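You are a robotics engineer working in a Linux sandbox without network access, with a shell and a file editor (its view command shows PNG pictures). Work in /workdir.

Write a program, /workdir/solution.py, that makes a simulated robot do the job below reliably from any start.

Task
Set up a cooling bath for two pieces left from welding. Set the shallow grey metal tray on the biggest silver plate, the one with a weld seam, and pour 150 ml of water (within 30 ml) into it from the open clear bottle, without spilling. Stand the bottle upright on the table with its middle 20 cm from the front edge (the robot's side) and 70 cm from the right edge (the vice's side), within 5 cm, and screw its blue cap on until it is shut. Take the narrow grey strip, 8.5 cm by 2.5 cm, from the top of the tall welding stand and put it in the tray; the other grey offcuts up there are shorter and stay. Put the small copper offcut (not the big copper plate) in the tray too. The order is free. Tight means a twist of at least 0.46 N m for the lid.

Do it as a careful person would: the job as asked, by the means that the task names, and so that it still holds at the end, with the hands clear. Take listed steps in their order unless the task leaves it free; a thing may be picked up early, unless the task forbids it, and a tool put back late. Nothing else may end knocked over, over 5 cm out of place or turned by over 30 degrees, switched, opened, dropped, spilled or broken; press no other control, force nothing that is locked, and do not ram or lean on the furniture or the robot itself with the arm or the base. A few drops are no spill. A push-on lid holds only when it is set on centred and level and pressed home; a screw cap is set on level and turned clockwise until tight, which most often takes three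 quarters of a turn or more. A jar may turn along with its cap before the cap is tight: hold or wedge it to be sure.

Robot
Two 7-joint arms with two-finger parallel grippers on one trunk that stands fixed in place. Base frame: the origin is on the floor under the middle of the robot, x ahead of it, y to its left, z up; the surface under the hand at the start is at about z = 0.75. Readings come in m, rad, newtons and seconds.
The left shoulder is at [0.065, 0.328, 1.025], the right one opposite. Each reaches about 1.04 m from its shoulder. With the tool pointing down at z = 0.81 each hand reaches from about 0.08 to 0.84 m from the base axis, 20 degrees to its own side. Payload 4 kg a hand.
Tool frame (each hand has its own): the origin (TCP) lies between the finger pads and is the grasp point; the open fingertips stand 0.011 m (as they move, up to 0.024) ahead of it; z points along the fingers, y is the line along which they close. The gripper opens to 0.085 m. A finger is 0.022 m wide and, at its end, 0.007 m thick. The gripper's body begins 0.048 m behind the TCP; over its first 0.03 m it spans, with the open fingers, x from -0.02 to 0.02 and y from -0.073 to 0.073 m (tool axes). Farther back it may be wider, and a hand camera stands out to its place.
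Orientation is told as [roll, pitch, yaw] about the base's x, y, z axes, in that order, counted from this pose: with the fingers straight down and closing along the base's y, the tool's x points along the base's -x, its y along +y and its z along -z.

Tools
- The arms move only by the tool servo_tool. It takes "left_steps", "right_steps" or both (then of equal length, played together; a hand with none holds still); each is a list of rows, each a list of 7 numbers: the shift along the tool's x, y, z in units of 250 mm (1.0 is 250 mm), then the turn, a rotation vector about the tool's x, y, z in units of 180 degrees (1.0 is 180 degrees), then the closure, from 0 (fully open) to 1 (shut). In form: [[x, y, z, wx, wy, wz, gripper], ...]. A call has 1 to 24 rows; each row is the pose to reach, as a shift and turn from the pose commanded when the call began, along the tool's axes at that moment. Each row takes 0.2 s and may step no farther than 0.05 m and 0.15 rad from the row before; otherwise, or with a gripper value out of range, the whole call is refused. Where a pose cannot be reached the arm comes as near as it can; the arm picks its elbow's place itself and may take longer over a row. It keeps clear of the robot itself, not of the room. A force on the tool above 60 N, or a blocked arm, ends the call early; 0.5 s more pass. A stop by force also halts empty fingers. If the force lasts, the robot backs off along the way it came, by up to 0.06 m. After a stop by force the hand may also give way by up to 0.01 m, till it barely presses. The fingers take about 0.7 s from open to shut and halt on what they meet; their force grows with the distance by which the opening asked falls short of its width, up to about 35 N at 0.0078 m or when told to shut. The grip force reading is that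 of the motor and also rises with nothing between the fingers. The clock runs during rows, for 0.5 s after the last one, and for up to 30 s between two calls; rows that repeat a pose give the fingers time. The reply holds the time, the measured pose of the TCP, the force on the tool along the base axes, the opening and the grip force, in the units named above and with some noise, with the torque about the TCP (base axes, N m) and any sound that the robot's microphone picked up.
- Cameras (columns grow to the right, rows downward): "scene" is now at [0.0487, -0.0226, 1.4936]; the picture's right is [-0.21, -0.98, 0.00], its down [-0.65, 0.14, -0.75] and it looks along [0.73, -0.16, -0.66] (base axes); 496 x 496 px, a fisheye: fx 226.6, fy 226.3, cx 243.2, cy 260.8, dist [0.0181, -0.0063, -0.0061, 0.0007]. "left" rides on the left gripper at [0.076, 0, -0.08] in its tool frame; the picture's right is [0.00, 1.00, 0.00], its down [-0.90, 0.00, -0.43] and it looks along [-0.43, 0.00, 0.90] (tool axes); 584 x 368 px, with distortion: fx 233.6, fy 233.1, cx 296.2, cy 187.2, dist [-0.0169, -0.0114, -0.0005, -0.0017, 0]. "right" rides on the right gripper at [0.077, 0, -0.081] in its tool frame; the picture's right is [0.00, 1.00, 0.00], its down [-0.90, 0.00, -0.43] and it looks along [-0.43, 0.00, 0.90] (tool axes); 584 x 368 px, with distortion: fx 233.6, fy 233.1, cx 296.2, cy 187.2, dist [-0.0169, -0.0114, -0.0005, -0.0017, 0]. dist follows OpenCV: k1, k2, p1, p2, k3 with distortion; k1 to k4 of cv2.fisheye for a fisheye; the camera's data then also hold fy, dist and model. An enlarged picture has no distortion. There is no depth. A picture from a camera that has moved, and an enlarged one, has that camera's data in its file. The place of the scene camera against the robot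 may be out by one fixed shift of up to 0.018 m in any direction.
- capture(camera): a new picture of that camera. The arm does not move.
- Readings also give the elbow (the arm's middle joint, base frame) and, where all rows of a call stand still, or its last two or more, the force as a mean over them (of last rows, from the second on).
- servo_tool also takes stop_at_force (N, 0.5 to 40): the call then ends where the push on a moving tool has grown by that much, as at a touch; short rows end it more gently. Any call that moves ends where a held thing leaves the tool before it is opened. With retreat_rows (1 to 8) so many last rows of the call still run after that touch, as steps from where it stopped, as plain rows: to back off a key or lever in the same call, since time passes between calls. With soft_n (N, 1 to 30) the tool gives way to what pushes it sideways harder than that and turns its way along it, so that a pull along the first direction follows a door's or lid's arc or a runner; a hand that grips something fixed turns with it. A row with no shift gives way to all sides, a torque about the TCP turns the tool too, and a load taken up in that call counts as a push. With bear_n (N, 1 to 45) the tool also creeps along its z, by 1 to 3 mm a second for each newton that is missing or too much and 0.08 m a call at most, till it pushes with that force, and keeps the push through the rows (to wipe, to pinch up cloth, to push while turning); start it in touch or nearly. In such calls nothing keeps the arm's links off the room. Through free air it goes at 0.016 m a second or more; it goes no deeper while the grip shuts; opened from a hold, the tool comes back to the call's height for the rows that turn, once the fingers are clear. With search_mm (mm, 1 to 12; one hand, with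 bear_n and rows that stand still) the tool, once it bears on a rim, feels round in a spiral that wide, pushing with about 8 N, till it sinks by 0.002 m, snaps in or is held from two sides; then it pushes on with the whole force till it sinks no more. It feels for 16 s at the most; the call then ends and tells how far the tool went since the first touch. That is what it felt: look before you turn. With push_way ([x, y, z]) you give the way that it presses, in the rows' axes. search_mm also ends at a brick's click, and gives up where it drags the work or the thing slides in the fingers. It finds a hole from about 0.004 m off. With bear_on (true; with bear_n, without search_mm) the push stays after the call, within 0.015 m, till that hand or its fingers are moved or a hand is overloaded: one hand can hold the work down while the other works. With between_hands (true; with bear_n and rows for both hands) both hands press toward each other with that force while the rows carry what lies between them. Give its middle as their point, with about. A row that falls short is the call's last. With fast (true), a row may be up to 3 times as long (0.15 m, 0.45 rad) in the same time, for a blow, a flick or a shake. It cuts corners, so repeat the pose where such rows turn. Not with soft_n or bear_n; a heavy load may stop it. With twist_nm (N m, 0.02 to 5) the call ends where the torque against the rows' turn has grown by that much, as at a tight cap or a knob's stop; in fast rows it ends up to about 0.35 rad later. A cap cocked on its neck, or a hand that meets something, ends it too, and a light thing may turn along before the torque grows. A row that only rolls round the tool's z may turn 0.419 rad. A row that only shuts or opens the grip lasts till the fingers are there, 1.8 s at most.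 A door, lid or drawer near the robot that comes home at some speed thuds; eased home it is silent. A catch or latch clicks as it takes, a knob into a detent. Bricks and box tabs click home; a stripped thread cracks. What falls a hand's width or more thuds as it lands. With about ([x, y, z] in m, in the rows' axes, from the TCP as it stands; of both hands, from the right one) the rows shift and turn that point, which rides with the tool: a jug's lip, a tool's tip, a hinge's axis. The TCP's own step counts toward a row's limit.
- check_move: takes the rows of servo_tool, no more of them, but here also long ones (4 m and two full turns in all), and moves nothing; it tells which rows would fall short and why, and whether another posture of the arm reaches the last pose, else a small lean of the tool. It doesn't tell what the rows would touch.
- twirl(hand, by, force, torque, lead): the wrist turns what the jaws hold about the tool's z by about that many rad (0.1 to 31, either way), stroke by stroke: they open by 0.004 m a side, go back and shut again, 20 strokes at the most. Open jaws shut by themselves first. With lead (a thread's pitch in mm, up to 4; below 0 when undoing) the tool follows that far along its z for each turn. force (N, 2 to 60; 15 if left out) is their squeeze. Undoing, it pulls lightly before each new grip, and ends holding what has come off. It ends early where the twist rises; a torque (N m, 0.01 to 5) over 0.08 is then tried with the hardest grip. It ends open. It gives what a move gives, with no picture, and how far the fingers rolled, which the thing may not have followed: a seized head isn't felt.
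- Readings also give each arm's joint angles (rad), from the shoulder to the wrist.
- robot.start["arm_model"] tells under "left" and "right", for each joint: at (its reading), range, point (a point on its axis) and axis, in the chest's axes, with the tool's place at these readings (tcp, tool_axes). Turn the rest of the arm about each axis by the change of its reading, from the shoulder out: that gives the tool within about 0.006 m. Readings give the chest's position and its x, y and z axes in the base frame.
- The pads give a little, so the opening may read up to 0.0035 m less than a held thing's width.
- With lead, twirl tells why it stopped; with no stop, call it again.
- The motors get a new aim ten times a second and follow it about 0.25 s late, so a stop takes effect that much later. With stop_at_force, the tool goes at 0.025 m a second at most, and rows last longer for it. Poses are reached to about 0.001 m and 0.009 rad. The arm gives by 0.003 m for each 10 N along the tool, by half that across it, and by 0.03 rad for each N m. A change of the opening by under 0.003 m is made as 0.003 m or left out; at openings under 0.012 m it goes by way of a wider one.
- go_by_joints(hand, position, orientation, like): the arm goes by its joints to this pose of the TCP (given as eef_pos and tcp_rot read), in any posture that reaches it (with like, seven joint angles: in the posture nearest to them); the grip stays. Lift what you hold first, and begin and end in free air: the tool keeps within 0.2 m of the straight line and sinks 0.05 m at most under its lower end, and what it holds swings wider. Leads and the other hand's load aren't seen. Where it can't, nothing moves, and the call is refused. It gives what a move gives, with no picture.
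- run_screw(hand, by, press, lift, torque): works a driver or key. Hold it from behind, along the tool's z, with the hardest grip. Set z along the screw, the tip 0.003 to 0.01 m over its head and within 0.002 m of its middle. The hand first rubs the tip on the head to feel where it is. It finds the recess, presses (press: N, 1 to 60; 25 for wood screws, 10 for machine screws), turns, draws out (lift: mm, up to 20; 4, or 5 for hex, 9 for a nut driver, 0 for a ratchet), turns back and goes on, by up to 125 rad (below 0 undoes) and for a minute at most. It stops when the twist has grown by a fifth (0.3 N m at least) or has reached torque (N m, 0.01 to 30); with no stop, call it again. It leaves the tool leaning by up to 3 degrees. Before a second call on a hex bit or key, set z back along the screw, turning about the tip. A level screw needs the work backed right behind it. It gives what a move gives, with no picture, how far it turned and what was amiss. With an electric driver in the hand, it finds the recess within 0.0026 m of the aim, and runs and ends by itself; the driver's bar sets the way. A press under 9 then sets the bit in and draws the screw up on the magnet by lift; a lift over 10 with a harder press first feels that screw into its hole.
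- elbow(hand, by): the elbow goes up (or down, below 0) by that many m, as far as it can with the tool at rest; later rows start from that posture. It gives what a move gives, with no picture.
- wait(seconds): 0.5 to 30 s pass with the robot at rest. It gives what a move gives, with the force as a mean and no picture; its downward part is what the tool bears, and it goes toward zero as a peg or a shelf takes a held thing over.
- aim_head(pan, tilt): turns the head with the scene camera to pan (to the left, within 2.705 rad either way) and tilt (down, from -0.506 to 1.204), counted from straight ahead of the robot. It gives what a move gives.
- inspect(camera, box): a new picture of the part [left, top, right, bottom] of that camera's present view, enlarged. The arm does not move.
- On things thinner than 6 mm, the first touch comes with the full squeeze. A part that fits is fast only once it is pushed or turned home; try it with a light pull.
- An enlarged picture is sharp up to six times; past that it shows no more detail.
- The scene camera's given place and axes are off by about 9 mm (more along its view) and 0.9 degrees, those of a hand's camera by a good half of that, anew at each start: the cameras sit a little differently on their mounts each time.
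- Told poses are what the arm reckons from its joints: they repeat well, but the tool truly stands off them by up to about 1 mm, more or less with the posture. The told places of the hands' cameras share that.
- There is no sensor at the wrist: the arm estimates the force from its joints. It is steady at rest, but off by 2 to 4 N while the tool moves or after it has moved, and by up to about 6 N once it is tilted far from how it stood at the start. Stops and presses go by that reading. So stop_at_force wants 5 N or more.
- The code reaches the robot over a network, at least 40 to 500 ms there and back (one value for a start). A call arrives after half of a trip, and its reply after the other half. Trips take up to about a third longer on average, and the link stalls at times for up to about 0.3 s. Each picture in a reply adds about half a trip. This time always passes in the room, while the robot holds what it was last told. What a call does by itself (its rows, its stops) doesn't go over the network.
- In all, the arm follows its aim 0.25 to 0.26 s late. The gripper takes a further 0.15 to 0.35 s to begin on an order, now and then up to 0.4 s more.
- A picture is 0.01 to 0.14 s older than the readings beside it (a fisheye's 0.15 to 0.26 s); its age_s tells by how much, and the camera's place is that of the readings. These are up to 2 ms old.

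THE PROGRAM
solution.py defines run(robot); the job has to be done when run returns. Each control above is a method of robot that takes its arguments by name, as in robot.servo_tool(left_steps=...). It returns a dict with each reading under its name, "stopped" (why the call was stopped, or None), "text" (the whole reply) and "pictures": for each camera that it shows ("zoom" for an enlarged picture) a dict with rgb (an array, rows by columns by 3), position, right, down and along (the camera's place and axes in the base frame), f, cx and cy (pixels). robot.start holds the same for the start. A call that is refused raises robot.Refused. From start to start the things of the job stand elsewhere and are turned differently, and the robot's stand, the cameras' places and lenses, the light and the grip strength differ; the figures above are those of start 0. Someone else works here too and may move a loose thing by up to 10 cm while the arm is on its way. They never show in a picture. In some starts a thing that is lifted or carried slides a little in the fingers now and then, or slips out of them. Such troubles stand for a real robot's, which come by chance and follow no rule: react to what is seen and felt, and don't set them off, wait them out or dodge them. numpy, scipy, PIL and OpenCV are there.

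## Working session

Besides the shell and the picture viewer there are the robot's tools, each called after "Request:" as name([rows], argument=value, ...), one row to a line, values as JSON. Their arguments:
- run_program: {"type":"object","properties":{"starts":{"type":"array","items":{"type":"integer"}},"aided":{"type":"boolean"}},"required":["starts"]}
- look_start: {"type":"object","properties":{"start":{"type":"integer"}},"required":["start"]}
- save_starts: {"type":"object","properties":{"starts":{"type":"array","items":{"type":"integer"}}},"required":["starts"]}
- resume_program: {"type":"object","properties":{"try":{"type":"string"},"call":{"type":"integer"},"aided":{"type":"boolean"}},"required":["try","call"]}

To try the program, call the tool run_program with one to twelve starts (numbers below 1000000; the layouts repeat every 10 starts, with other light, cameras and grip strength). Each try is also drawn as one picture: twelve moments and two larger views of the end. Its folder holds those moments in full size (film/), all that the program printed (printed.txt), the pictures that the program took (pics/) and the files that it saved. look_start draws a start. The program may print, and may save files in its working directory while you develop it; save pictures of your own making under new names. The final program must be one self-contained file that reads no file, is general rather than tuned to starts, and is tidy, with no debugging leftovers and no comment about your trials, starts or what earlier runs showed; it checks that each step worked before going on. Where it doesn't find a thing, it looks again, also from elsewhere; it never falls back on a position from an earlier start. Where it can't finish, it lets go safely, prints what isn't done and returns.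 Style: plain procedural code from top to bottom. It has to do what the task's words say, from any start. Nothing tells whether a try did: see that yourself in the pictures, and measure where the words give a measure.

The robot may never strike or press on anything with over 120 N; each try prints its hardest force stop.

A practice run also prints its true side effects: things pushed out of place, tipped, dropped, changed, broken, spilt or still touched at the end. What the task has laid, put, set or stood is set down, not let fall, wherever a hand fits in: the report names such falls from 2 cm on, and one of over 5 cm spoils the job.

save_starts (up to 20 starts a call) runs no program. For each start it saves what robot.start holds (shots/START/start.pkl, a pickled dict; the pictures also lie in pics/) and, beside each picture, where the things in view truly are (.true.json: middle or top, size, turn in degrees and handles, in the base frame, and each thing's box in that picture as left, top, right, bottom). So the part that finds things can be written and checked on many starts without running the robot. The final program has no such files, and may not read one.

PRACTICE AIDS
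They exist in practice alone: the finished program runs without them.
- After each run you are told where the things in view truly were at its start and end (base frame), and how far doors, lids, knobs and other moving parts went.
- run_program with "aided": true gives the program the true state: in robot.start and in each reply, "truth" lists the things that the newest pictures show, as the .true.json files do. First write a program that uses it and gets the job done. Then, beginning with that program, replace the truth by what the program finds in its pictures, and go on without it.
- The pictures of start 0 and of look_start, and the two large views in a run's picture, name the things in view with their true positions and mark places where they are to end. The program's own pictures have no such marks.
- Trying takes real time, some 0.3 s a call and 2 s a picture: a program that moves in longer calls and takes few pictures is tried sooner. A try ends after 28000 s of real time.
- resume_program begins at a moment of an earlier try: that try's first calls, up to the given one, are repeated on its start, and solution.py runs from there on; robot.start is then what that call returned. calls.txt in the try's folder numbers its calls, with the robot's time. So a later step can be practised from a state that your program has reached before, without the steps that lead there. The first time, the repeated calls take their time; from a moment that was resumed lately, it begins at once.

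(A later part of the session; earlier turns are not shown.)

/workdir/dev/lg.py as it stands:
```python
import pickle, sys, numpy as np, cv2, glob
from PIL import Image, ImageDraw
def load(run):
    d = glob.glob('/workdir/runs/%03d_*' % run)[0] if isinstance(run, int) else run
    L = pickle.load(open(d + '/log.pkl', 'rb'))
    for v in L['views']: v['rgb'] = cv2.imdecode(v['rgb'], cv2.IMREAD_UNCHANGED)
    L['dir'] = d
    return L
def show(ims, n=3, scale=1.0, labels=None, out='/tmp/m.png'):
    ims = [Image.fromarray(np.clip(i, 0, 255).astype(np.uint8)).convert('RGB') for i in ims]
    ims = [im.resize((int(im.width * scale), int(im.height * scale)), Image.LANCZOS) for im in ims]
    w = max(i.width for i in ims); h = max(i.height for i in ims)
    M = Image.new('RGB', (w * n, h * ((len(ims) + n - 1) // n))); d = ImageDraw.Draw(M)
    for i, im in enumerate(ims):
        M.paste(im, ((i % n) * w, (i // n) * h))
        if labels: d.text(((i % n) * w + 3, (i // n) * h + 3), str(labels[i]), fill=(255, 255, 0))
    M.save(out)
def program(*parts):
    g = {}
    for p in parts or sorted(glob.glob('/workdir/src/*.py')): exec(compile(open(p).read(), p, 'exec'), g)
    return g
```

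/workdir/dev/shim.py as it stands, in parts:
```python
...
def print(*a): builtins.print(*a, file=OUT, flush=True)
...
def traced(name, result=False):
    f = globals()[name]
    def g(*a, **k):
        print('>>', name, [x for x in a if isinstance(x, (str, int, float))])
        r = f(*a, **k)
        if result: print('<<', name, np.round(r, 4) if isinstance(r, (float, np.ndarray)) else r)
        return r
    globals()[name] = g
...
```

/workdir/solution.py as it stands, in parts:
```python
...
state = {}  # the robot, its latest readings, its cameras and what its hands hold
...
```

View /tmp/m.png

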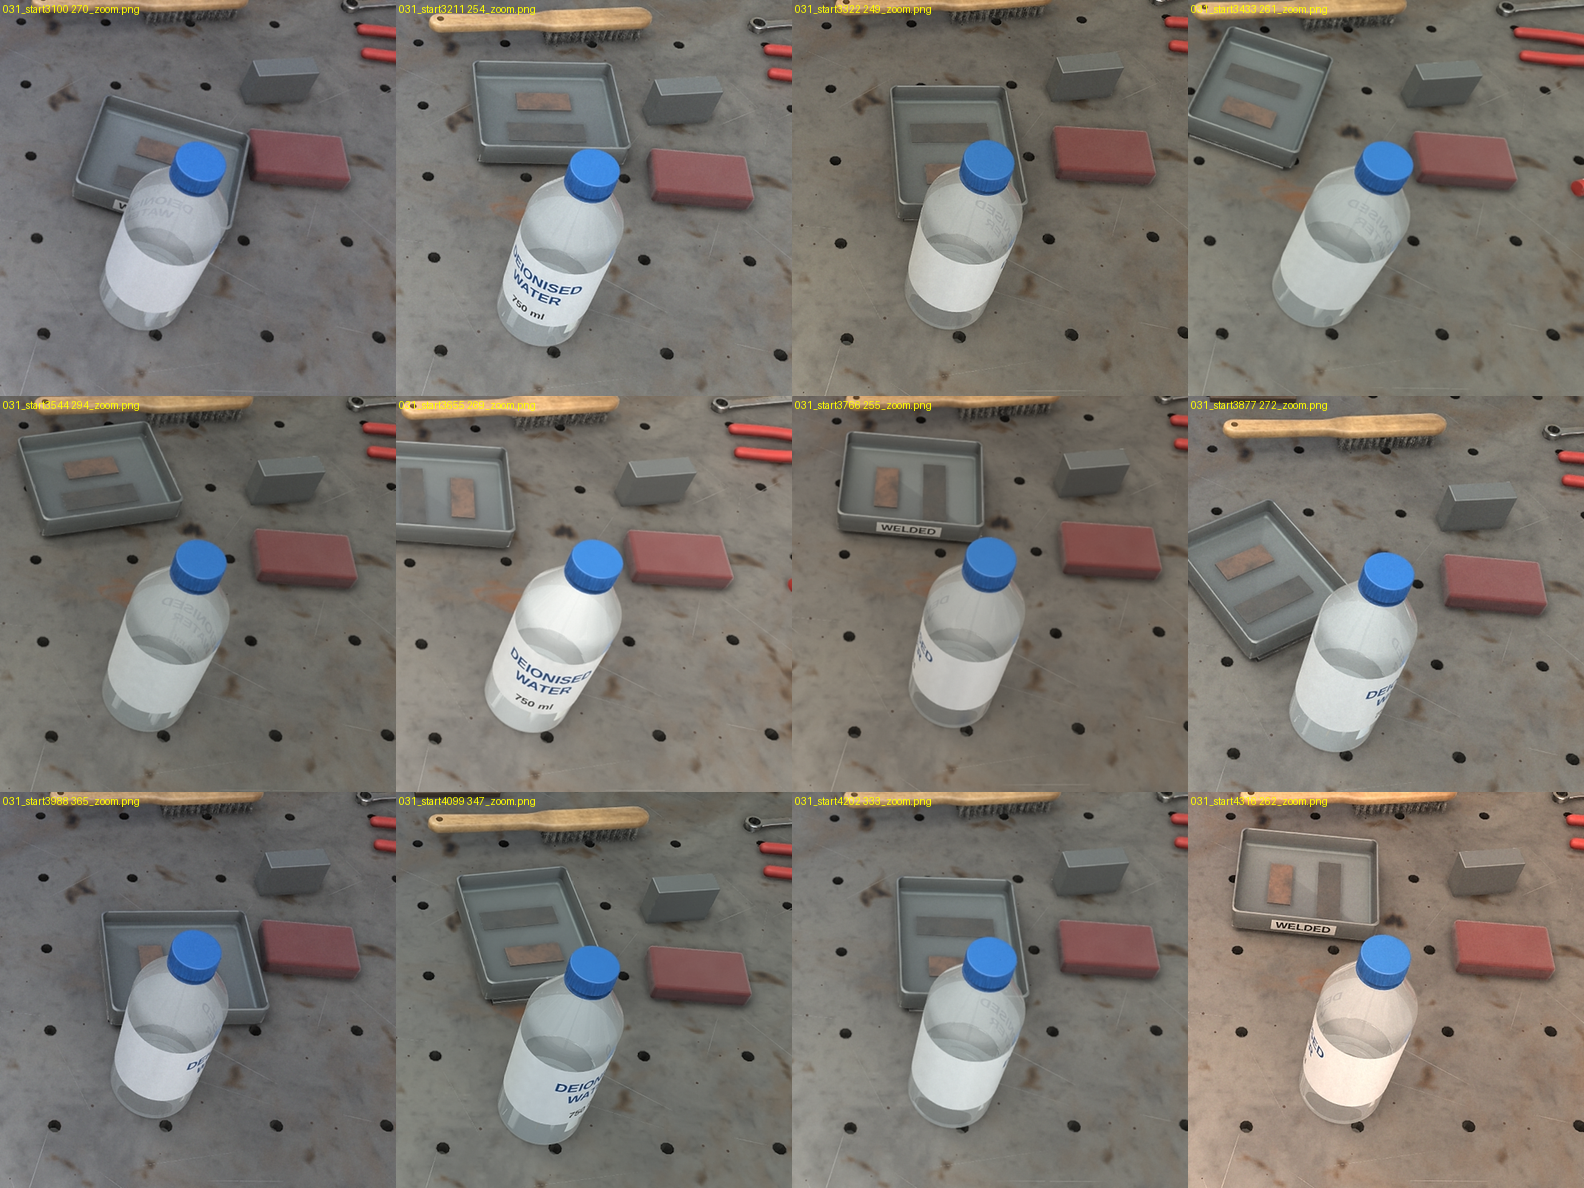

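View /tmp/m1.png

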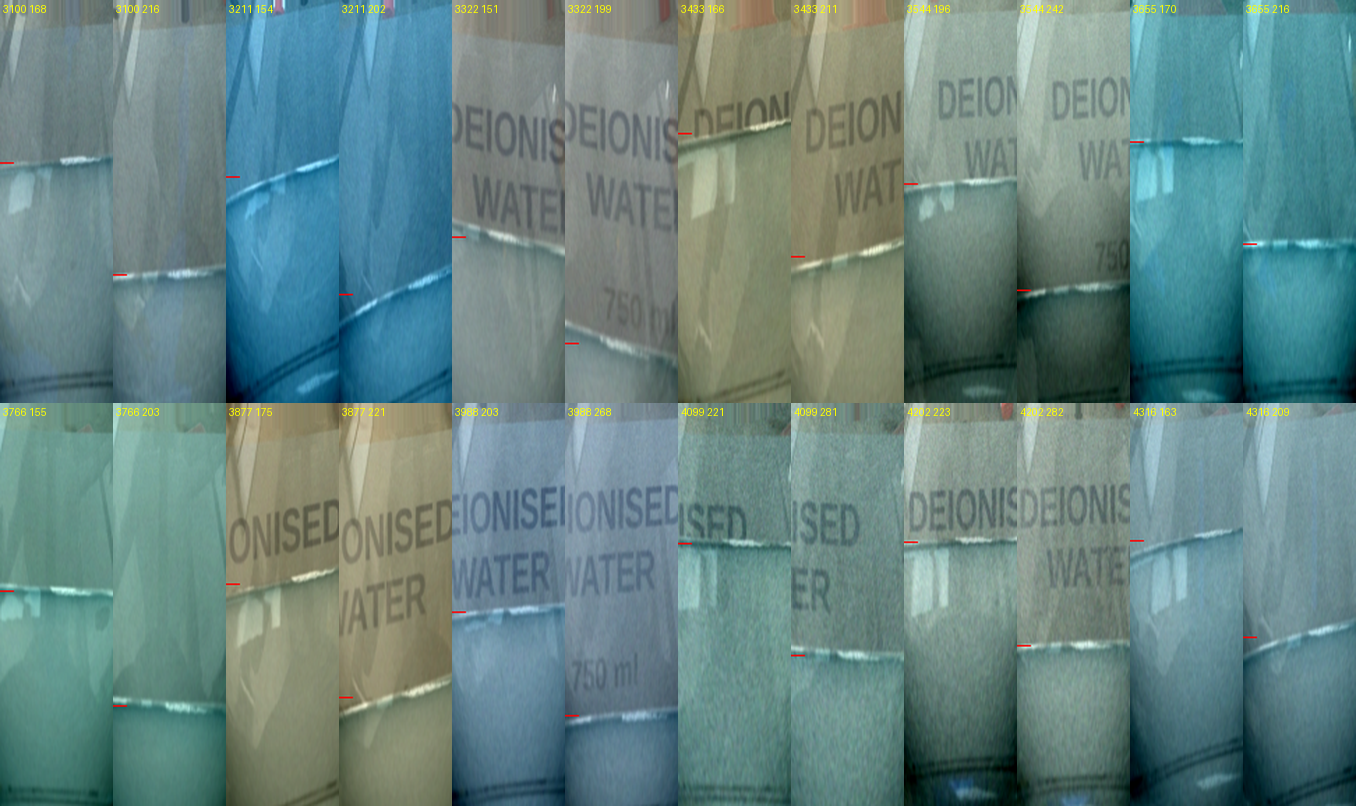

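```bash
cd /workdir && export OMP_NUM_THREADS=1; cat > dev/vrun.py <<'E'
"""All the hand pictures of an unaided run: python dev/vrun.py folder first last"""
import sys, json, glob; sys.path.insert(0,'/workdir/dev')
from vt import *
d='/workdir/runs/'+sys.argv[1]; lo,hi=int(sys.argv[2]),int(sys.argv[3])
ps=[p for p in sorted(glob.glob(d+'/pics/*.png')) if lo<=int(p.split('/')[-1][:3])<=hi and p.endswith(('left.png','right.png'))]
ims=[np.array(Image.open(p).convert('RGB')) for p in ps]
labs=[p.split('/')[-1][:5]+' '+str(np.round(json.load(open(p[:-3]+'json'))['position'],2)) for p in ps]
show(ims,5,0.52,labs)
E
python dev/vrun.py 031_start3988 40 300; cp /tmp/m.png /tmp/m1.png;  python dev/vrun.py 031_start4099 40 300
```

```text
(no output)
```

View /tmp/m1.png

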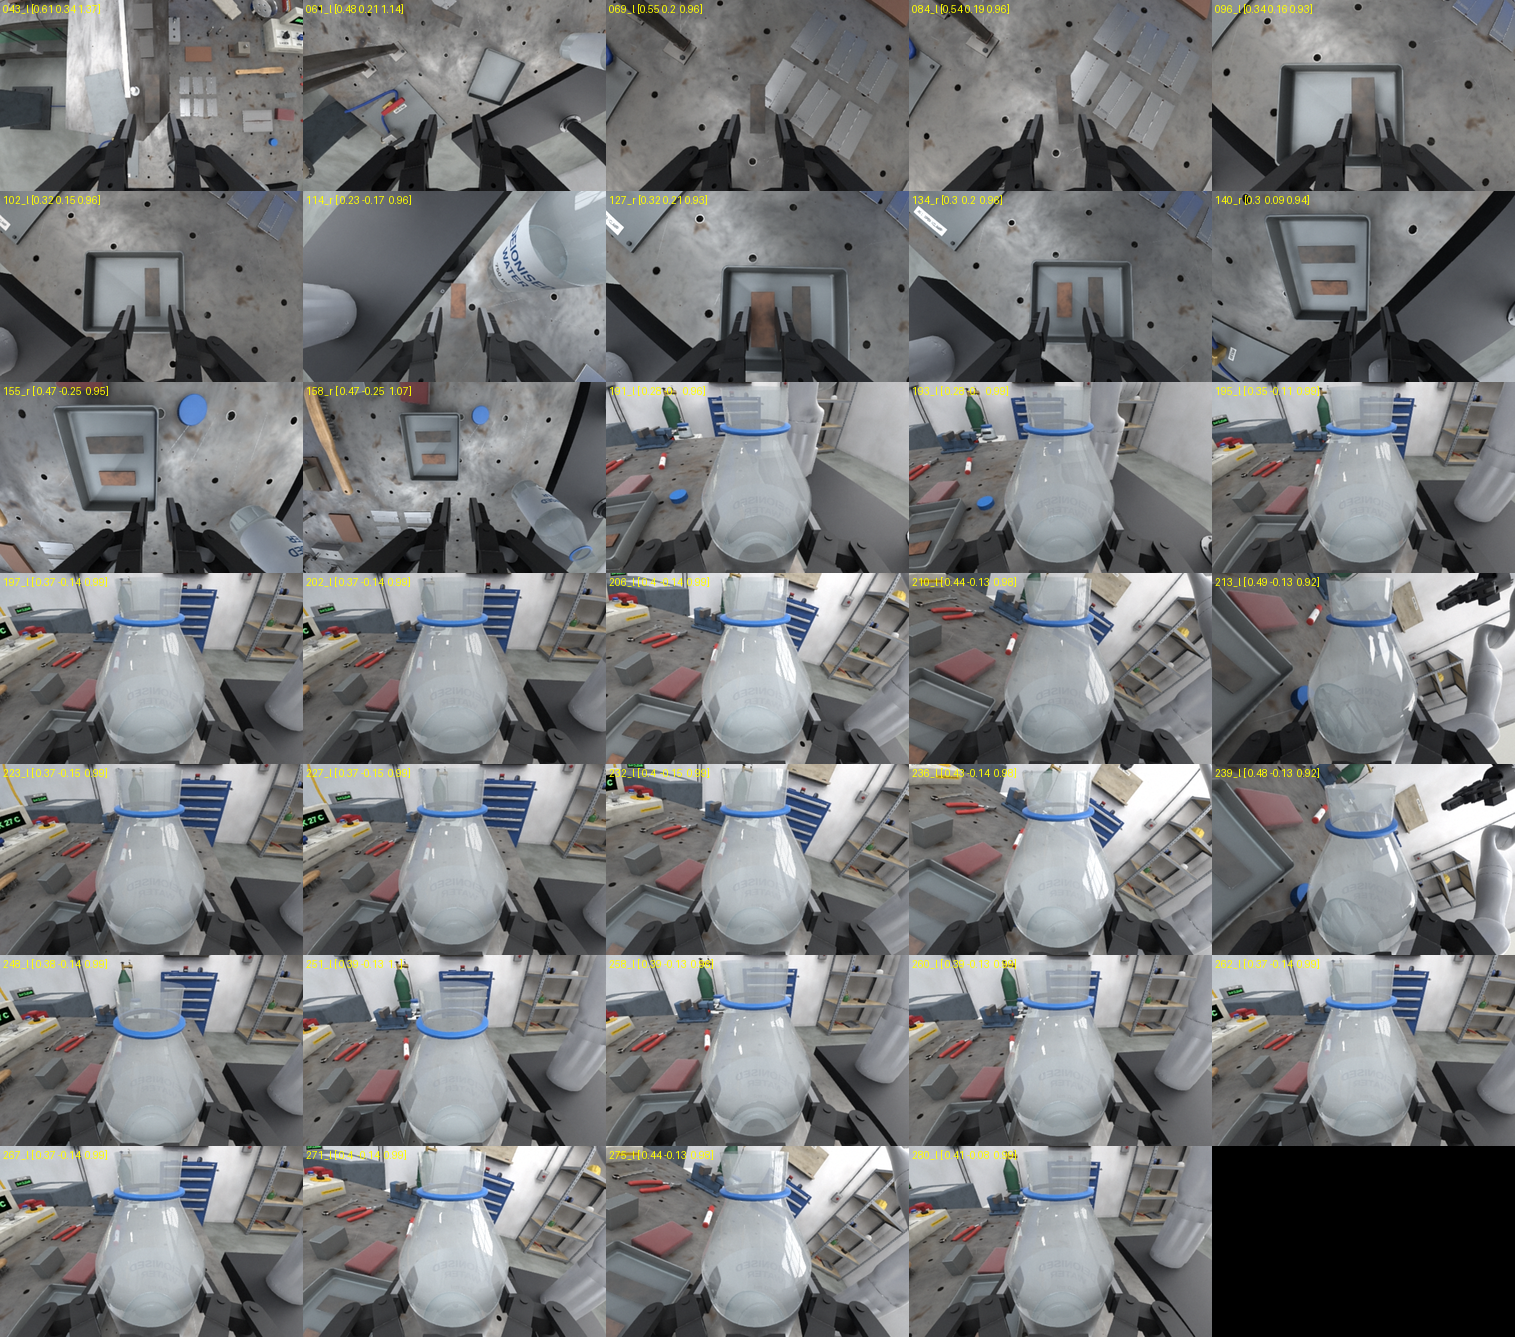

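View /tmp/m.png

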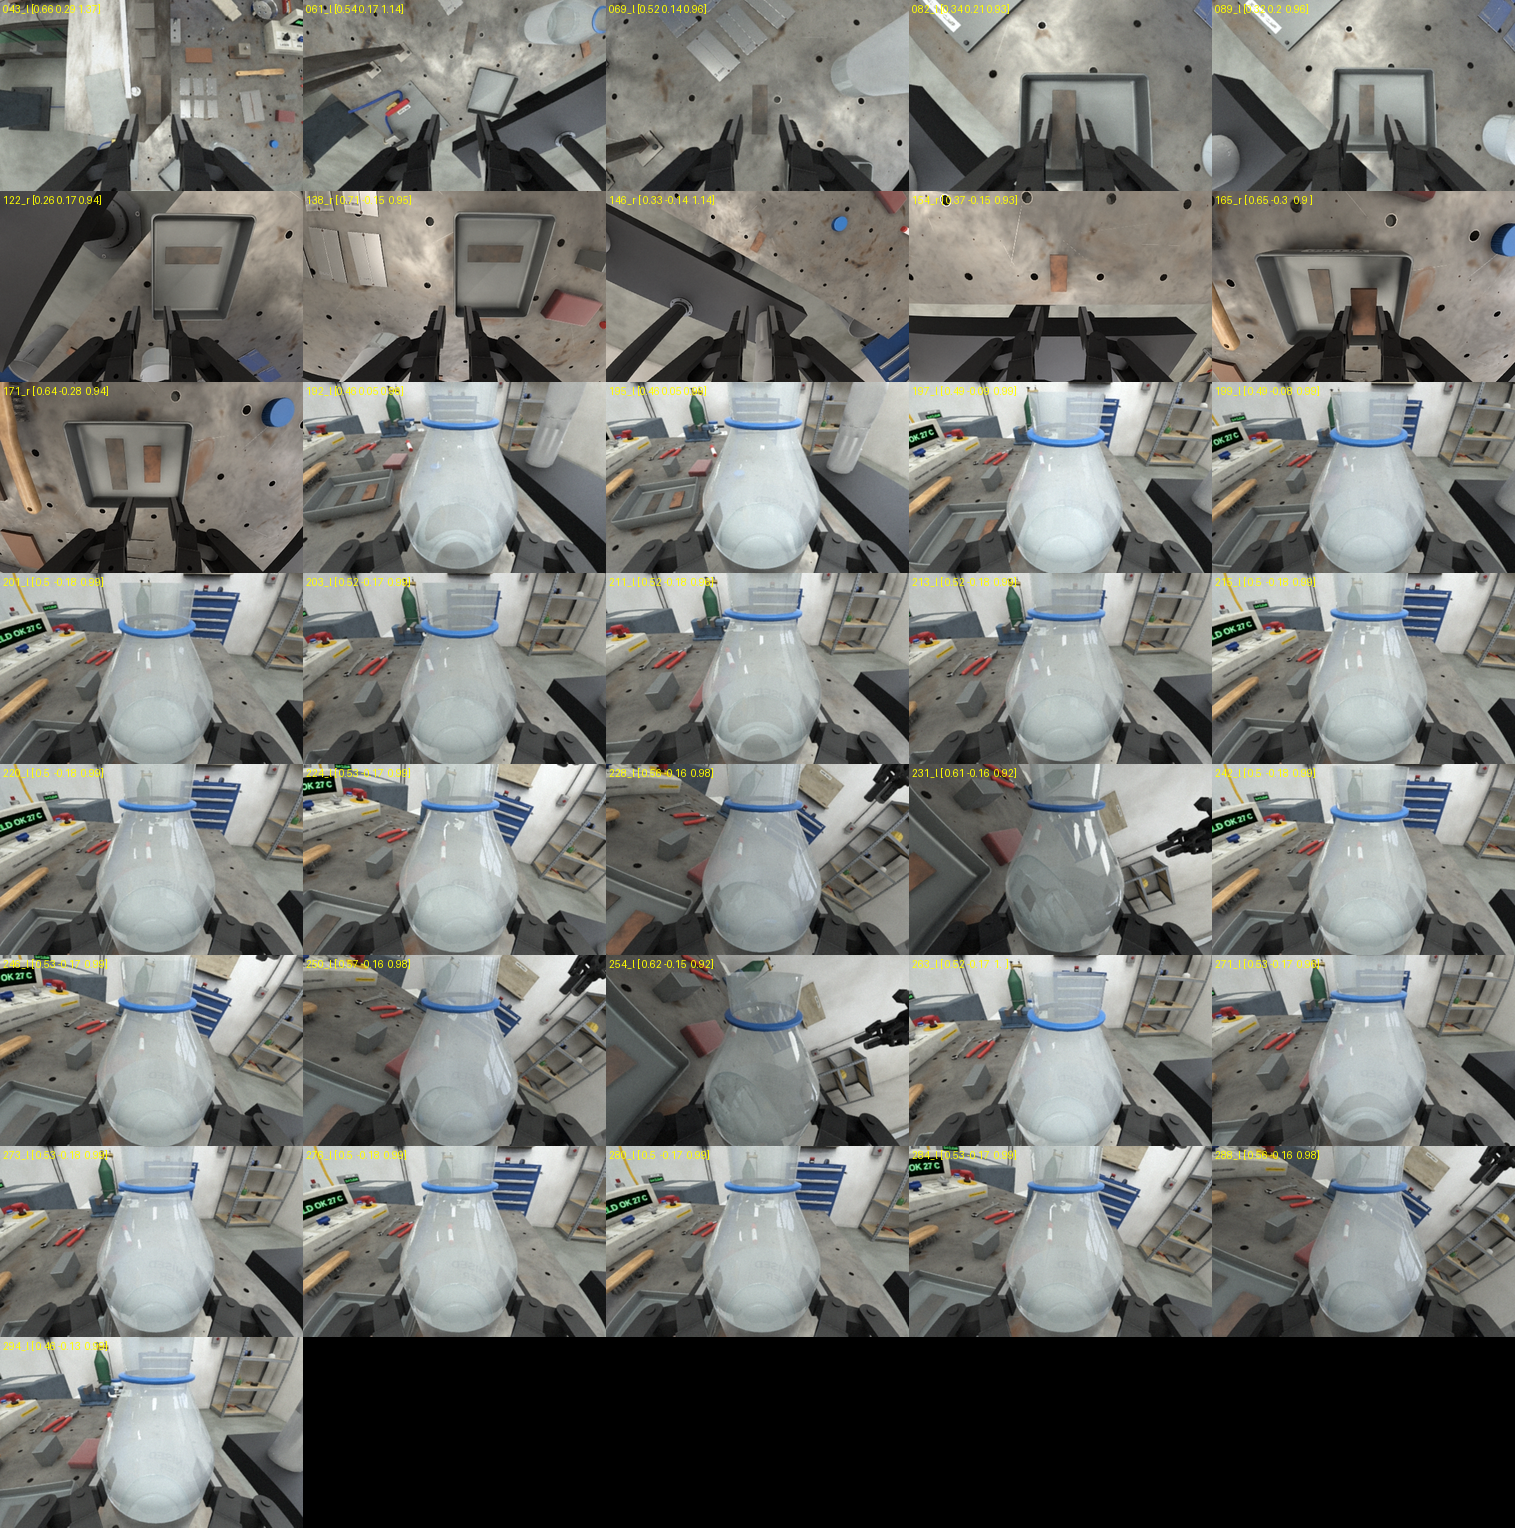

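```bash
cd /workdir && export OMP_NUM_THREADS=1; sed -n 38,125p runs/031_start4099/calls.txt | awk '{printf "%s:%s:%s ", $1,$2,substr($4,1,4)}'; echo; python - <<'E'
import sys, json, glob; sys.path.insert(0,'/workdir/dev')
from vt import *
ims=[];labs=[]
for r,lo,hi in (('031_start4202',40,175),('031_start3544',40,150)):
    d='/workdir/runs/'+r
    ps=[p for p in sorted(glob.glob(d+'/pics/*.png')) if lo<=int(p.split('/')[-1][:3])<=hi and p.endswith(('left.png','right.png'))]
    ims+=[np.array(Image.open(p).convert('RGB')) for p in ps]
    labs+=[r[-4:]+' '+p.split('/')[-1][:5]+' '+str(np.round(json.load(open(p[:-3]+'json'))['position'],2)) for p in ps]
show(ims,5,0.52,labs)
for d in sorted(glob.glob('/workdir/runs/031*'))+sorted(glob.glob('/workdir/runs/02[56]*')):
    ps=[p for p in sorted(glob.glob(d+'/pics/*.png')) if int(p.split('/')[-1][:3])>39 and p.endswith(('left.png','right.png'))]
    z=[(p.split('/')[-1][4],json.load(open(p[:-3]+'json'))) for p in ps]
    print(d[-13:],' '.join('%s%.2f'%(h,j['position'][2]) for h,j in z if j['along'][2]<-.75))
E
```

```text
38:107.8:serv 39:110.0:serv 40:111.0:serv 41:112.5:serv 42:114.9:serv 43:115.2:insp 44:118.2:serv 45:119.8:serv 46:122.4:serv 47:122.7:insp 48:123.2:insp 49:126.2:serv 50:126.6:capt 51:127.1:insp 52:131.2:serv 53:131.6:insp 54:132.2:insp 55:134.4:serv 56:137.9:serv 57:138.2:capt 58:138.8:insp 59:141.1:serv 60:143.2:serv 61:145.4:serv 62:146.4:serv 63:148.1:serv 64:150.2:serv 65:150.6:insp 66:155.8:serv 67:156.1:capt 68:156.6:insp 69:158.7:serv 70:161.3:serv 71:162.8:serv 72:164.7:serv 73:165.2:capt 74:165.7:insp 75:166.8:insp 76:167.4:insp 77:168.7:serv 78:175.2:serv 79:177.0:serv 80:178.2:elbo 81:179.3:serv 82:180.4:elbo 83:181.5:serv 84:182.7:elbo 85:186.8:serv 86:189.1:elbo 87:191.5:serv 88:193.2:wait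 89:194.3:elbo 90:196.0:wait 91:197.2:elbo 92:198.9:wait 93:200.0:elbo 94:201.7:serv 95:202.1:insp 96:202.6:insp 97:206.3:serv 98:212.0:serv 99:212.4:capt 100:213.0:insp 101:214.9:serv 102:216.9:serv 103:218.7:serv 104:220.8:serv 105:221.1:insp 106:228.4:serv 107:233.2:serv 108:234.5:serv 109:237.2:serv 110:239.0:serv 111:240.5:serv 112:242.3:serv 113:242.6:capt 114:243.1:insp 115:248.6:serv 116:248.9:insp 117:249.7:insp 118:250.3:insp 119:253.8:serv 120:254.3:capt 121:254.8:insp 122:259.7:serv 123:260.1:insp 124:260.6:insp 125:263.6:serv 
031_start3100 l1.37 l1.37 l0.93 l0.96 l0.93 l0.90 l0.93 r0.94 r0.95 r0.93
031_start3211 l1.37 l0.93 l0.96 l0.93 l0.90 l0.93 r0.94 r0.96 r1.08 r0.93
031_start3322 l1.37 l0.93 l0.96 l0.96 l0.93 l0.96 r0.94 r0.95 r0.93
031_start3433 l1.37 l0.93 l0.96 r0.93 r0.90 r0.93 r0.94 r1.06 l1.14 r0.94 r0.95 r0.93
031_start3544 l1.37 l0.93 l0.96 r0.93 r1.14 l0.93 l0.90 l0.93 r0.94 r0.95 r0.93
031_start3655 l1.37 l0.93 l0.96 l0.93 r1.14 l0.93 l0.90 l0.93 r0.94 r0.95 r0.93
031_start3766 l1.37 l0.93 l0.96 l0.93 l0.90 l0.93 r0.94 r0.95 r0.94
031_start3877 l1.37 l0.93 l0.96 l0.93 l0.93 r0.93 r0.90 r0.93 r0.94 r0.95 r0.93
031_start3988 l1.37 l1.14 l0.96 l0.96 l0.93 l0.96 r0.96 r0.93 r0.96 r0.94 r0.95 r1.07 r0.93
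031_start4099 l1.37 l1.14 l0.96 l0.93 l0.96 r0.94 r0.95 r1.14 r0.93 r0.90 r0.94 r0.93
031_start4202 l1.37 l0.93 l0.96 l0.96 r1.14 l0.93 l0.93 r0.96 l1.14 l0.93 l0.90 l0.93 r0.94 r0.95 r0.93
031_start4316 l1.37 l0.93 l0.96 l0.93 l0.90 l0.93 r0.94 r1.06 r0.95 r0.93
/025_start100 l1.37 l0.93 l0.96 l0.93 l0.90 l0.93 r0.94 r0.95 r0.93
025_start1099 l1.37 l0.93 l0.96 l0.93 l0.90 l0.93 r0.94 r0.95 r0.93
/025_start211 l1.37 l0.93 l0.96 l0.93 l0.90 l0.93 r0.94 r0.95 r0.93
/025_start322 l1.37 l0.93 l0.96 l0.96 l0.93 l0.96 r0.94 r0.95 r0.93
/025_start433 l1.37 l1.37 l0.93 l0.96 r0.93 r0.90 r0.93 r0.94 r0.95 r0.93
/025_start544 l1.37 l1.37 l0.93 l0.96 r0.93 r0.90 r0.93 r0.94 r0.95 r0.93
/025_start655 l1.37 l0.93 l0.96 l0.93 l0.90 l0.93 r0.94 r0.95 r0.93
/025_start766 l1.37 l0.93 l0.96 l0.93 l0.90 l0.93 r0.94 r1.06 r0.95 r0.93
/025_start877 l1.37 l0.93 l0.96 l0.93 l0.93 l0.96 l0.93 l0.96 r0.94 r0.95 r0.93
/025_start988 l1.37 l0.93 l0.96 r0.96 r0.93 r0.97 r0.94 r0.95 r1.07 r0.93
026_start2001 l1.37 l0.93 l0.96 l0.93 l0.90 l0.93 r0.94 r0.95 r0.93
026_start2112 l1.37 l1.14 r0.96 l0.96 l0.93 l0.96 r0.94 r0.95 r1.17 r0.96 r1.16 l0.96 r1.16 l0.96 r0.93
026_start2223 l1.37 l0.93 l1.14 l0.93 l0.90 l0.93 r0.94 r0.98 r0.94 r1.06 r0.95 r0.93
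026_start2334 l1.37 r1.16 r0.96 r0.93 r0.97 r0.93 r1.14 r0.93 r1.14 l0.93 l0.89 l0.93 r0.94 r0.95 r1.07 r1.14 r0.93
026_start2445 l1.37 l0.93 l0.96 l0.93 l0.93 l1.05 l0.93 l0.90 l0.93 r0.94 r0.95 r0.93
026_start2556 l1.37 l0.93 l0.96 l0.93 l1.14 r0.94 r0.95 r0.93
026_start2667 l1.37 l0.93 l0.96 l0.93 l0.93 r0.93 r0.90 r0.93 r0.94 r0.95 r0.93
26_start27183 l1.37 l1.14 r0.96 r0.93 r0.96 r0.93 r0.90 r0.94 r0.94 r0.95 r0.93
026_start2778 l1.37 l0.93 l0.96 r0.96 r0.93 r0.97 r0.94 r0.95 r0.93
026_start2889 l1.37 l0.93 l0.96 r0.94 r0.95 r1.14 r0.93 r0.91 r0.94 r0.93
026_start2990 l1.37 l0.93 l0.96 l0.93 l0.90 l0.93 r0.94 r0.95 r0.93
26_start31415 l1.37 l0.93 l0.96 l0.93 l0.90 l0.93 r0.94 r0.95 r0.93
```

View /tmp/m.png

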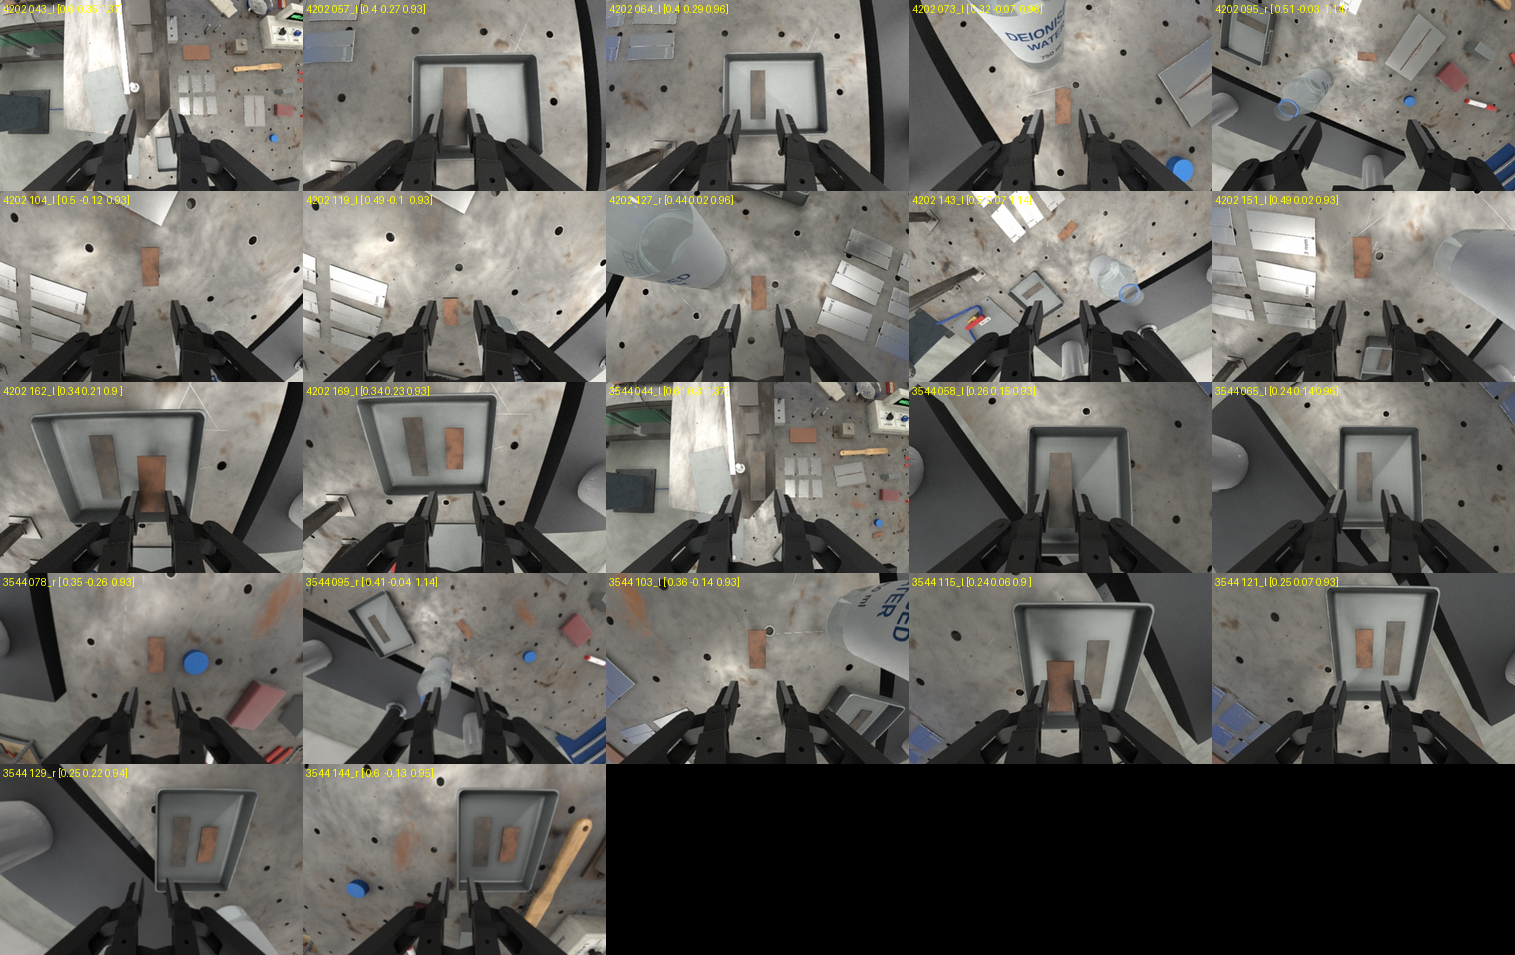

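```bash
cd /workdir && cat > dev/test_pieces.py <<'E'


def pour(): raise SystemExit
traced('drag_out'); traced('park')
_call2 = call
def call(tool, **a):
    try: return _call2(tool, **a)
    except state['robot'].Refused as e:
        print('REFUSED', tool, {k: v for k, v in a.items() if 'steps' not in k}, str(e)[:300]); raise
_run2 = run
def run(robot):
    try: _run2(robot)
    except SystemExit: pass
E
cat src/*.py dev/shim.py dev/test_pieces.py > solution.py && python -m py_compile solution.py
```

```text
(no output)
```

Request:
run_program(starts=[2889], aided=true)

```text
start 2889: the program ran to its end; ended at 281 s after 120 calls; force stops 0; side effects: none; picture: runs/032_start2889/film.png
truly, at the start (base frame, m): sample tray middle [0.34, 0.175, 0.765], turned 133.0 degrees; welded sample plate middle [0.663, -0.213, 0.753], turned -173.0 degrees; water bottle middle [0.452, -0.018, 0.859], turned -56.0 degrees; welding table middle [0.997, -0.126, 0.375], turned -90.0 degrees; run-off strip middle [0.672, 0.297, 1.161], turned -90.0 degrees; copper offcut middle [0.308, -0.143, 0.752], turned -90.0 degrees; stainless shim middle [0.667, 0.375, 1.161], turned -76.0 degrees; air valve middle [0.49, 0.441, 0.814], turned to 0.0 degrees (shut 0.0, open 90.0); jig lever middle [0.38, 0.551, 0.819], turned to 0.0 degrees (shut 0.0, open 90.0); lid middle [0.47, -0.32, 0.758], turned -90.0 degrees; steel offcut middle [0.765, 0.307, 1.162], turned -86.0 degrees; scouring pad middle [0.61, -0.39, 0.761]
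truly, at the end (base frame, m): sample tray middle [0.666, -0.213, 0.771], turned 7.0 degrees; welded sample plate middle [0.663, -0.213, 0.753], turned -173.0 degrees; water bottle middle [0.452, -0.018, 0.859], turned -56.0 degrees; welding table middle [0.997, -0.126, 0.375], turned -90.0 degrees; run-off strip middle [0.693, -0.209, 0.761], turned -172.0 degrees; copper offcut middle [0.639, -0.216, 0.762], turned -173.0 degrees; scouring pad middle [0.61, -0.39, 0.761]; 3 mm test coupon middle [0.65, -0.005, 0.751], turned -88.0 degrees; steel block middle [0.71, -0.39, 0.775], turned -85.0 degrees; lid middle [0.47, -0.32, 0.758], turned -90.0 degrees; wire brush middle [0.835, -0.25, 0.77], turned -86.0 degrees; 1.5 mm test coupon middle [0.765, -0.005, 0.751], turned -91.0 degrees; 3 mm test coupon middle [0.65, 0.065, 0.751], turned -93.0 degrees; stainless shim middle [0.667, 0.375, 1.161], turned -76.0 degrees; 1.5 mm test coupon middle [0.765, 0.065, 0.751], turned -87.0 degrees; 3 mm test coupon middle [0.65, 0.135, 0.751], turned -89.0 degrees
truly, parts that move: air valve turns from 0 (shut) to 90 (open) degrees: 0 at the start, 0 to 0 on the way, 0 at the end; jig lever turns from 0 (shut) to 90 (open) degrees: 0 at the start, 0 to 0 on the way, 0 at the end; vice screw handle turns from 0 (shut) to 2448 (open) degrees: 0 at the start, 0 to 0 on the way, 0 at the end; vice jaw slides from 0 (shut) to 34 (open) mm: 0 at the start, 0 to 0 on the way, 0 at the end; locating dowel slides from 0 (shut) to 12 (open) mm: 0 at the start, 0 to 0 on the way, 0 at the end
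TROUBLE RuntimeError: the left hand did not get where it was sent
```

```bash
cd /workdir && grep -A75 -m1 "fetch_piece \['copper" runs/032_start2889/log.txt | cut -c1-260
```

```text
>> fetch_piece ['copper']
   find#12 bottle [('s', 24)] [0.4533, -0.0195, 0.75, 0.0] err mm [ 1.3 -1.5  0. ] yaw 0.0 cpu 0.0
>> park ['right']
56 147.4 servo l 1 [0.2911, 0.1665, 0.8549] [42.8 30.3] w 0.0364 Fz 0.7 q [1.9, 0.6, 1.0, 2.3, 0.1, 0.5, -1.8] ez 1.3771  
57 153.3 servo l 24 [0.3132, -0.0177, 1.0443] [-90.   12.4] w 0.0364 Fz 1.9 q [3.1, -0.9, 1.2, 1.7, 0.9, 1.6, -0.2] ez 1.2831  
58 154.9 servo l 18 [0.3163, -0.0338, 1.0453] [-101.5   11. ] w 0.0364 Fz 1.1 q [3.1, -0.6, 1.6, 1.6, 0.6, 1.3, 0.3] ez 1.368  
59 156.2 elbow l 0 [0.3158, -0.0337, 1.0449] [-101.5   11.1] w 0.0364 Fz 0.7 q [3.1, -0.6, 1.6, 1.6, 0.6, 1.3, 0.3] ez 1.3681  
60 157.3 servo l 17 [0.3171, -0.0347, 1.045] [-101.5   11.1] w 0.0364 Fz 1.4 q [3.1, -0.6, 1.6, 1.6, 0.6, 1.3, 0.3] ez 1.3721  
61 158.7 elbow l 0 [0.317, -0.0347, 1.045] [-101.5   11.1] w 0.0364 Fz 1.4 q [3.1, -0.6, 1.6, 1.6, 0.6, 1.3, 0.3] ez 1.3721  
62 159.8 servo l 17 [0.317, -0.0347, 1.045] [-101.9   11.1] w 0.0364 Fz 2.0 q [3.1, -0.6, 1.6, 1.6, 0.6, 1.3, 0.3] ez 1.3711  
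63 161.1 elbow l 0 [0.317, -0.0347, 1.045] [-101.9   11.1] w 0.0364 Fz 1.9 q [3.1, -0.6, 1.6, 1.6, 0.6, 1.3, 0.3] ez 1.3711  
!! TROUBLE Traceback (most recent call last):
  File "solution.py", line 1848, in work_through
    step(*arguments)
    ~~~~^^^^^^^^^^^^
  File "solution.py", line 1907, in g
    r = f(*a, **k)
  File "solution.py", line 1240, in fetch_piece
    travel(hand, viewpoint(way), ignore=(name, 'plate'))
    ~~~~~~^^^^^^^^^^^^^^^^^^^^^^^^^^^^^^^^^^^^^^^^^^^^^^
  File "solution.py", line 347, in travel
    raise RuntimeError('the %s hand did not get where it was sent' % hand)
RuntimeError: the left hand did not get where it was sent

>> park ['right']
>> park ['left']
64 165.2 servo l 15 [0.3605, 0.4008, 1.1388] [-0.1  0.5] w 0.0364 Fz 0.8 q [1.6, -0.5, 1.2, 1.6, 0.4, 1.7, -0.3] ez 1.403  
>> unfold ['left']
65 167.8 servo l 6 [0.3303, 0.3288, 1.2791] [-0.3  0.5] w 0.0364 Fz 1.3 q [1.4, -0.2, 1.1, 1.2, 0.2, 2.0, -0.2] ez 1.4422  
66 172.4 go_by l 0 [0.3298, 0.3298, 1.2802] [0.1 0. ] w 0.0392 Fz 2.2 q [0.2, -0.0, 0.2, 1.1, 0.0, 2.0, -0.0] ez 1.4452  
67 174.2 servo l 4 [0.3602, 0.4005, 1.1397] [ 0.1 -0.1] w 0.0392 Fz 1.3 q [0.0, -0.0, 0.3, 1.6, 0.0, 1.6, 0.2] ez 1.4461  
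>> move_tray []
   find#13 bottle [('s', 26)] [0.4533, -0.0195, 0.75, 0.0] err mm [ 1.3 -1.5  0. ] yaw 0.0 cpu 0.0
   find#14 plate [('s', 27)] [0.6632, -0.2136, 0.75, 7.5] err mm [ 0.2 -0.6  0. ] yaw 0.5 cpu 0.3
>> park ['left']
70 179.8 servo r 1 [0.3793, -0.4984, 1.1] [-0.1 -0.2] w 0.0256 Fz 1.8 q [-0.4, 0.1, 0.1, 1.6, -0.0, 1.5, 0.5] ez 1.4429  
71 185.8 servo r 24 [0.3086, 0.1163, 0.8583] [ 1.328e+02 -1.000e-01] w 0.0256 Fz 1.5 q [0.7, 0.7, -0.6, 1.5, 0.5, 1.0, 0.9] ez 1.336  
   find#15 tray [('r', 28), ('r', 29)] [0.3427, 0.1751, 0.75, 132.75] err mm [2.7 0.1 0. ] yaw -0.2 cpu 0.6
74 189.4 servo r 2 [0.2964, 0.1323, 0.8137] [132.7   0. ] w 0.0256 Fz 0.6 q [0.8, 0.8, -0.5, 1.5, 0.5, 0.9, 0.8] ez 1.312  
75 191.5 servo r 6 [0.2959, 0.1315, 0.7847] [132.7   0. ] w 0.0256 Fz 1.0 q [0.8, 0.9, -0.5, 1.6, 0.5, 0.9, 0.8] ez 1.2989  
   truth 193.2 tray [0.342, 0.176, 0.765] 133.0 0
   truth 193.2 strip [0.323, 0.196, 0.755] -47.0 0
76 193.2 servo r 1 [0.2958, 0.1313, 0.785] [132.8   0. ] w 0.0028 Fz 1.3 q [0.8, 0.9, -0.5, 1.6, 0.5, 0.9, 0.8] ez 1.2989  
>> set_tray_down ['right', 90]
   truth 195.6 tray [0.342, 0.176, 0.799] 133.0 0
   truth 195.6 strip [0.324, 0.196, 0.789] -47.0 0
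77 195.6 servo r 6 [0.296, 0.131, 0.8196] [ 1.327e+02 -1.000e-01] w 0.0028 Fz -1.7 q [0.8, 0.8, -0.6, 1.5, 0.5, 0.9, 0.8] ez 1.3161  
   truth 202.9 tray [0.632, 0.028, 0.799] 73.0 1
   truth 202.9 strip [0.639, 0.054, 0.789] -107.0 1
79 202.9 servo r 24 [0.5701, 0.0443, 0.8187] [72.5  0.1] w 0.0028 Fz -2.5 q [0.5, 1.0, -0.4, 1.0, 0.3, 1.2, 0.5] ez 1.2519  
   truth 207.2 tray [0.665, -0.212, 0.799] 8.0 1
   truth 207.2 strip [0.692, -0.208, 0.789] -172.0 1
80 207.2 servo r 16 [0.6545, -0.1499, 0.8187] [ 7.4 -0.1] w 0.0028 Fz -3.1 q [0.2, 1.0, -0.1, 1.1, 0.1, 1.1, -0.2] ez 1.2704  
   truth 208.6 tray [0.666, -0.213, 0.785] 7.0 1
   truth 208.6 strip [0.692, -0.209, 0.775] -172.0 1
81 208.6 servo r 2 [0.655, -0.1507, 0.8055] [ 7.4 -0.1] w 0.0028 Fz -0.6 q [0.2, 1.0, -0.1, 1.1, 0.1, 1.1, -0.2] ez 1.2639  
>> touch_down ['right']
   truth 211.9 tray [0.666, -0.212, 0.771] 8.0 0
   truth 211.9 strip [0.693, -0.209, 0.761] -172.0 0
82 211.9 servo r 16 [0.6553, -0.1504, 0.7905] [ 7.4 -0.1] w 0.0028 Fz -0.6 q [0.2, 1.0, -0.1, 1.1, 0.1, 1.1, -0.2] ez 1.2557 stopped in row 12 (right hand): the force on the tool changed by as much as 
<< touch_down 0.0006
83 214.2 servo r 1 [0.6553, -0.1515, 0.7895] [ 7.4 -0.1] w 0.02 Fz 0.3 q [0.2, 1.0, -0.1, 1.1, 0.1, 1.0, -0.2] ez 1.256  
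84 216.2 servo r 5 [0.634, -0.1546, 0.8647] [ 7.4 -0.1] w 0.02 Fz 0.7 q [0.2, 0.8, -0.1, 1.2, 0.1, 1.1, -0.2] ez 1.303  
   find#16 tray [('r', 31), ('r', 32)] [0.6655, -0.2143, 0.756, 7.5] err mm [-0.5 -1.3  0. ] yaw 0.5 cpu 0.6
>> park ['right']
87 223.1 servo r 16 [0.3826, -0.5021, 1.098] [0.2 0.3] w 0.02 Fz 1.6 q [-0.4, 0.1, 0.1, 1.6, -0.0, 1.5, 0.5] ez 1.442  
   find#17 plate [('s', 33)] None  cpu 0.3
>> fetch_piece ['strip']
>> fetch_piece ['copper']
>> search ['copper']
>> park ['left']
>> park ['right']
>> search_table ['copper']
91 228.9 servo r 9 [0.2651, -0.1706, 1.0598] [29.9  0. ] w 0.02 Fz 1.2 q [0.1, -0.1, -0.5, 1.9, -0.1, 1.3, -0.0] ez 1.4428  
   find#18 copper [('s', 34), ('s', 35), ('r', 36), ('r', 37)] [0.3096, -0.1452, 0.75, 0.0] err mm [ 1.6 -2.2  0. ] yaw 0.0 cpu 1.9
>> park ['right']
```

```bash
cd /workdir; ls; ls runs | tail -5; cp /tmp/final_v2.py solution.py; wc solution.py; diff -r src /tmp/src_v2 && echo same; cmp solution.py runs/031_*/solution.py 2>&1 | head; ls runs | grep 031
```

```text
__pycache__
dev
pics
runs
shots
solution.py
src
start0
031_start3988
031_start4099
031_start4202
031_start4316
032_start2889
 1871 10851 86901 solution.py
same
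cmp: invalid --ignore-initial value ‘runs/031_start3211/solution.py’
cmp: Try 'cmp --help' for more information.
031_start3100
031_start3211
031_start3322
031_start3433
031_start3544
031_start3655
031_start3766
031_start3877
031_start3988
031_start4099
031_start4202
031_start4316
```

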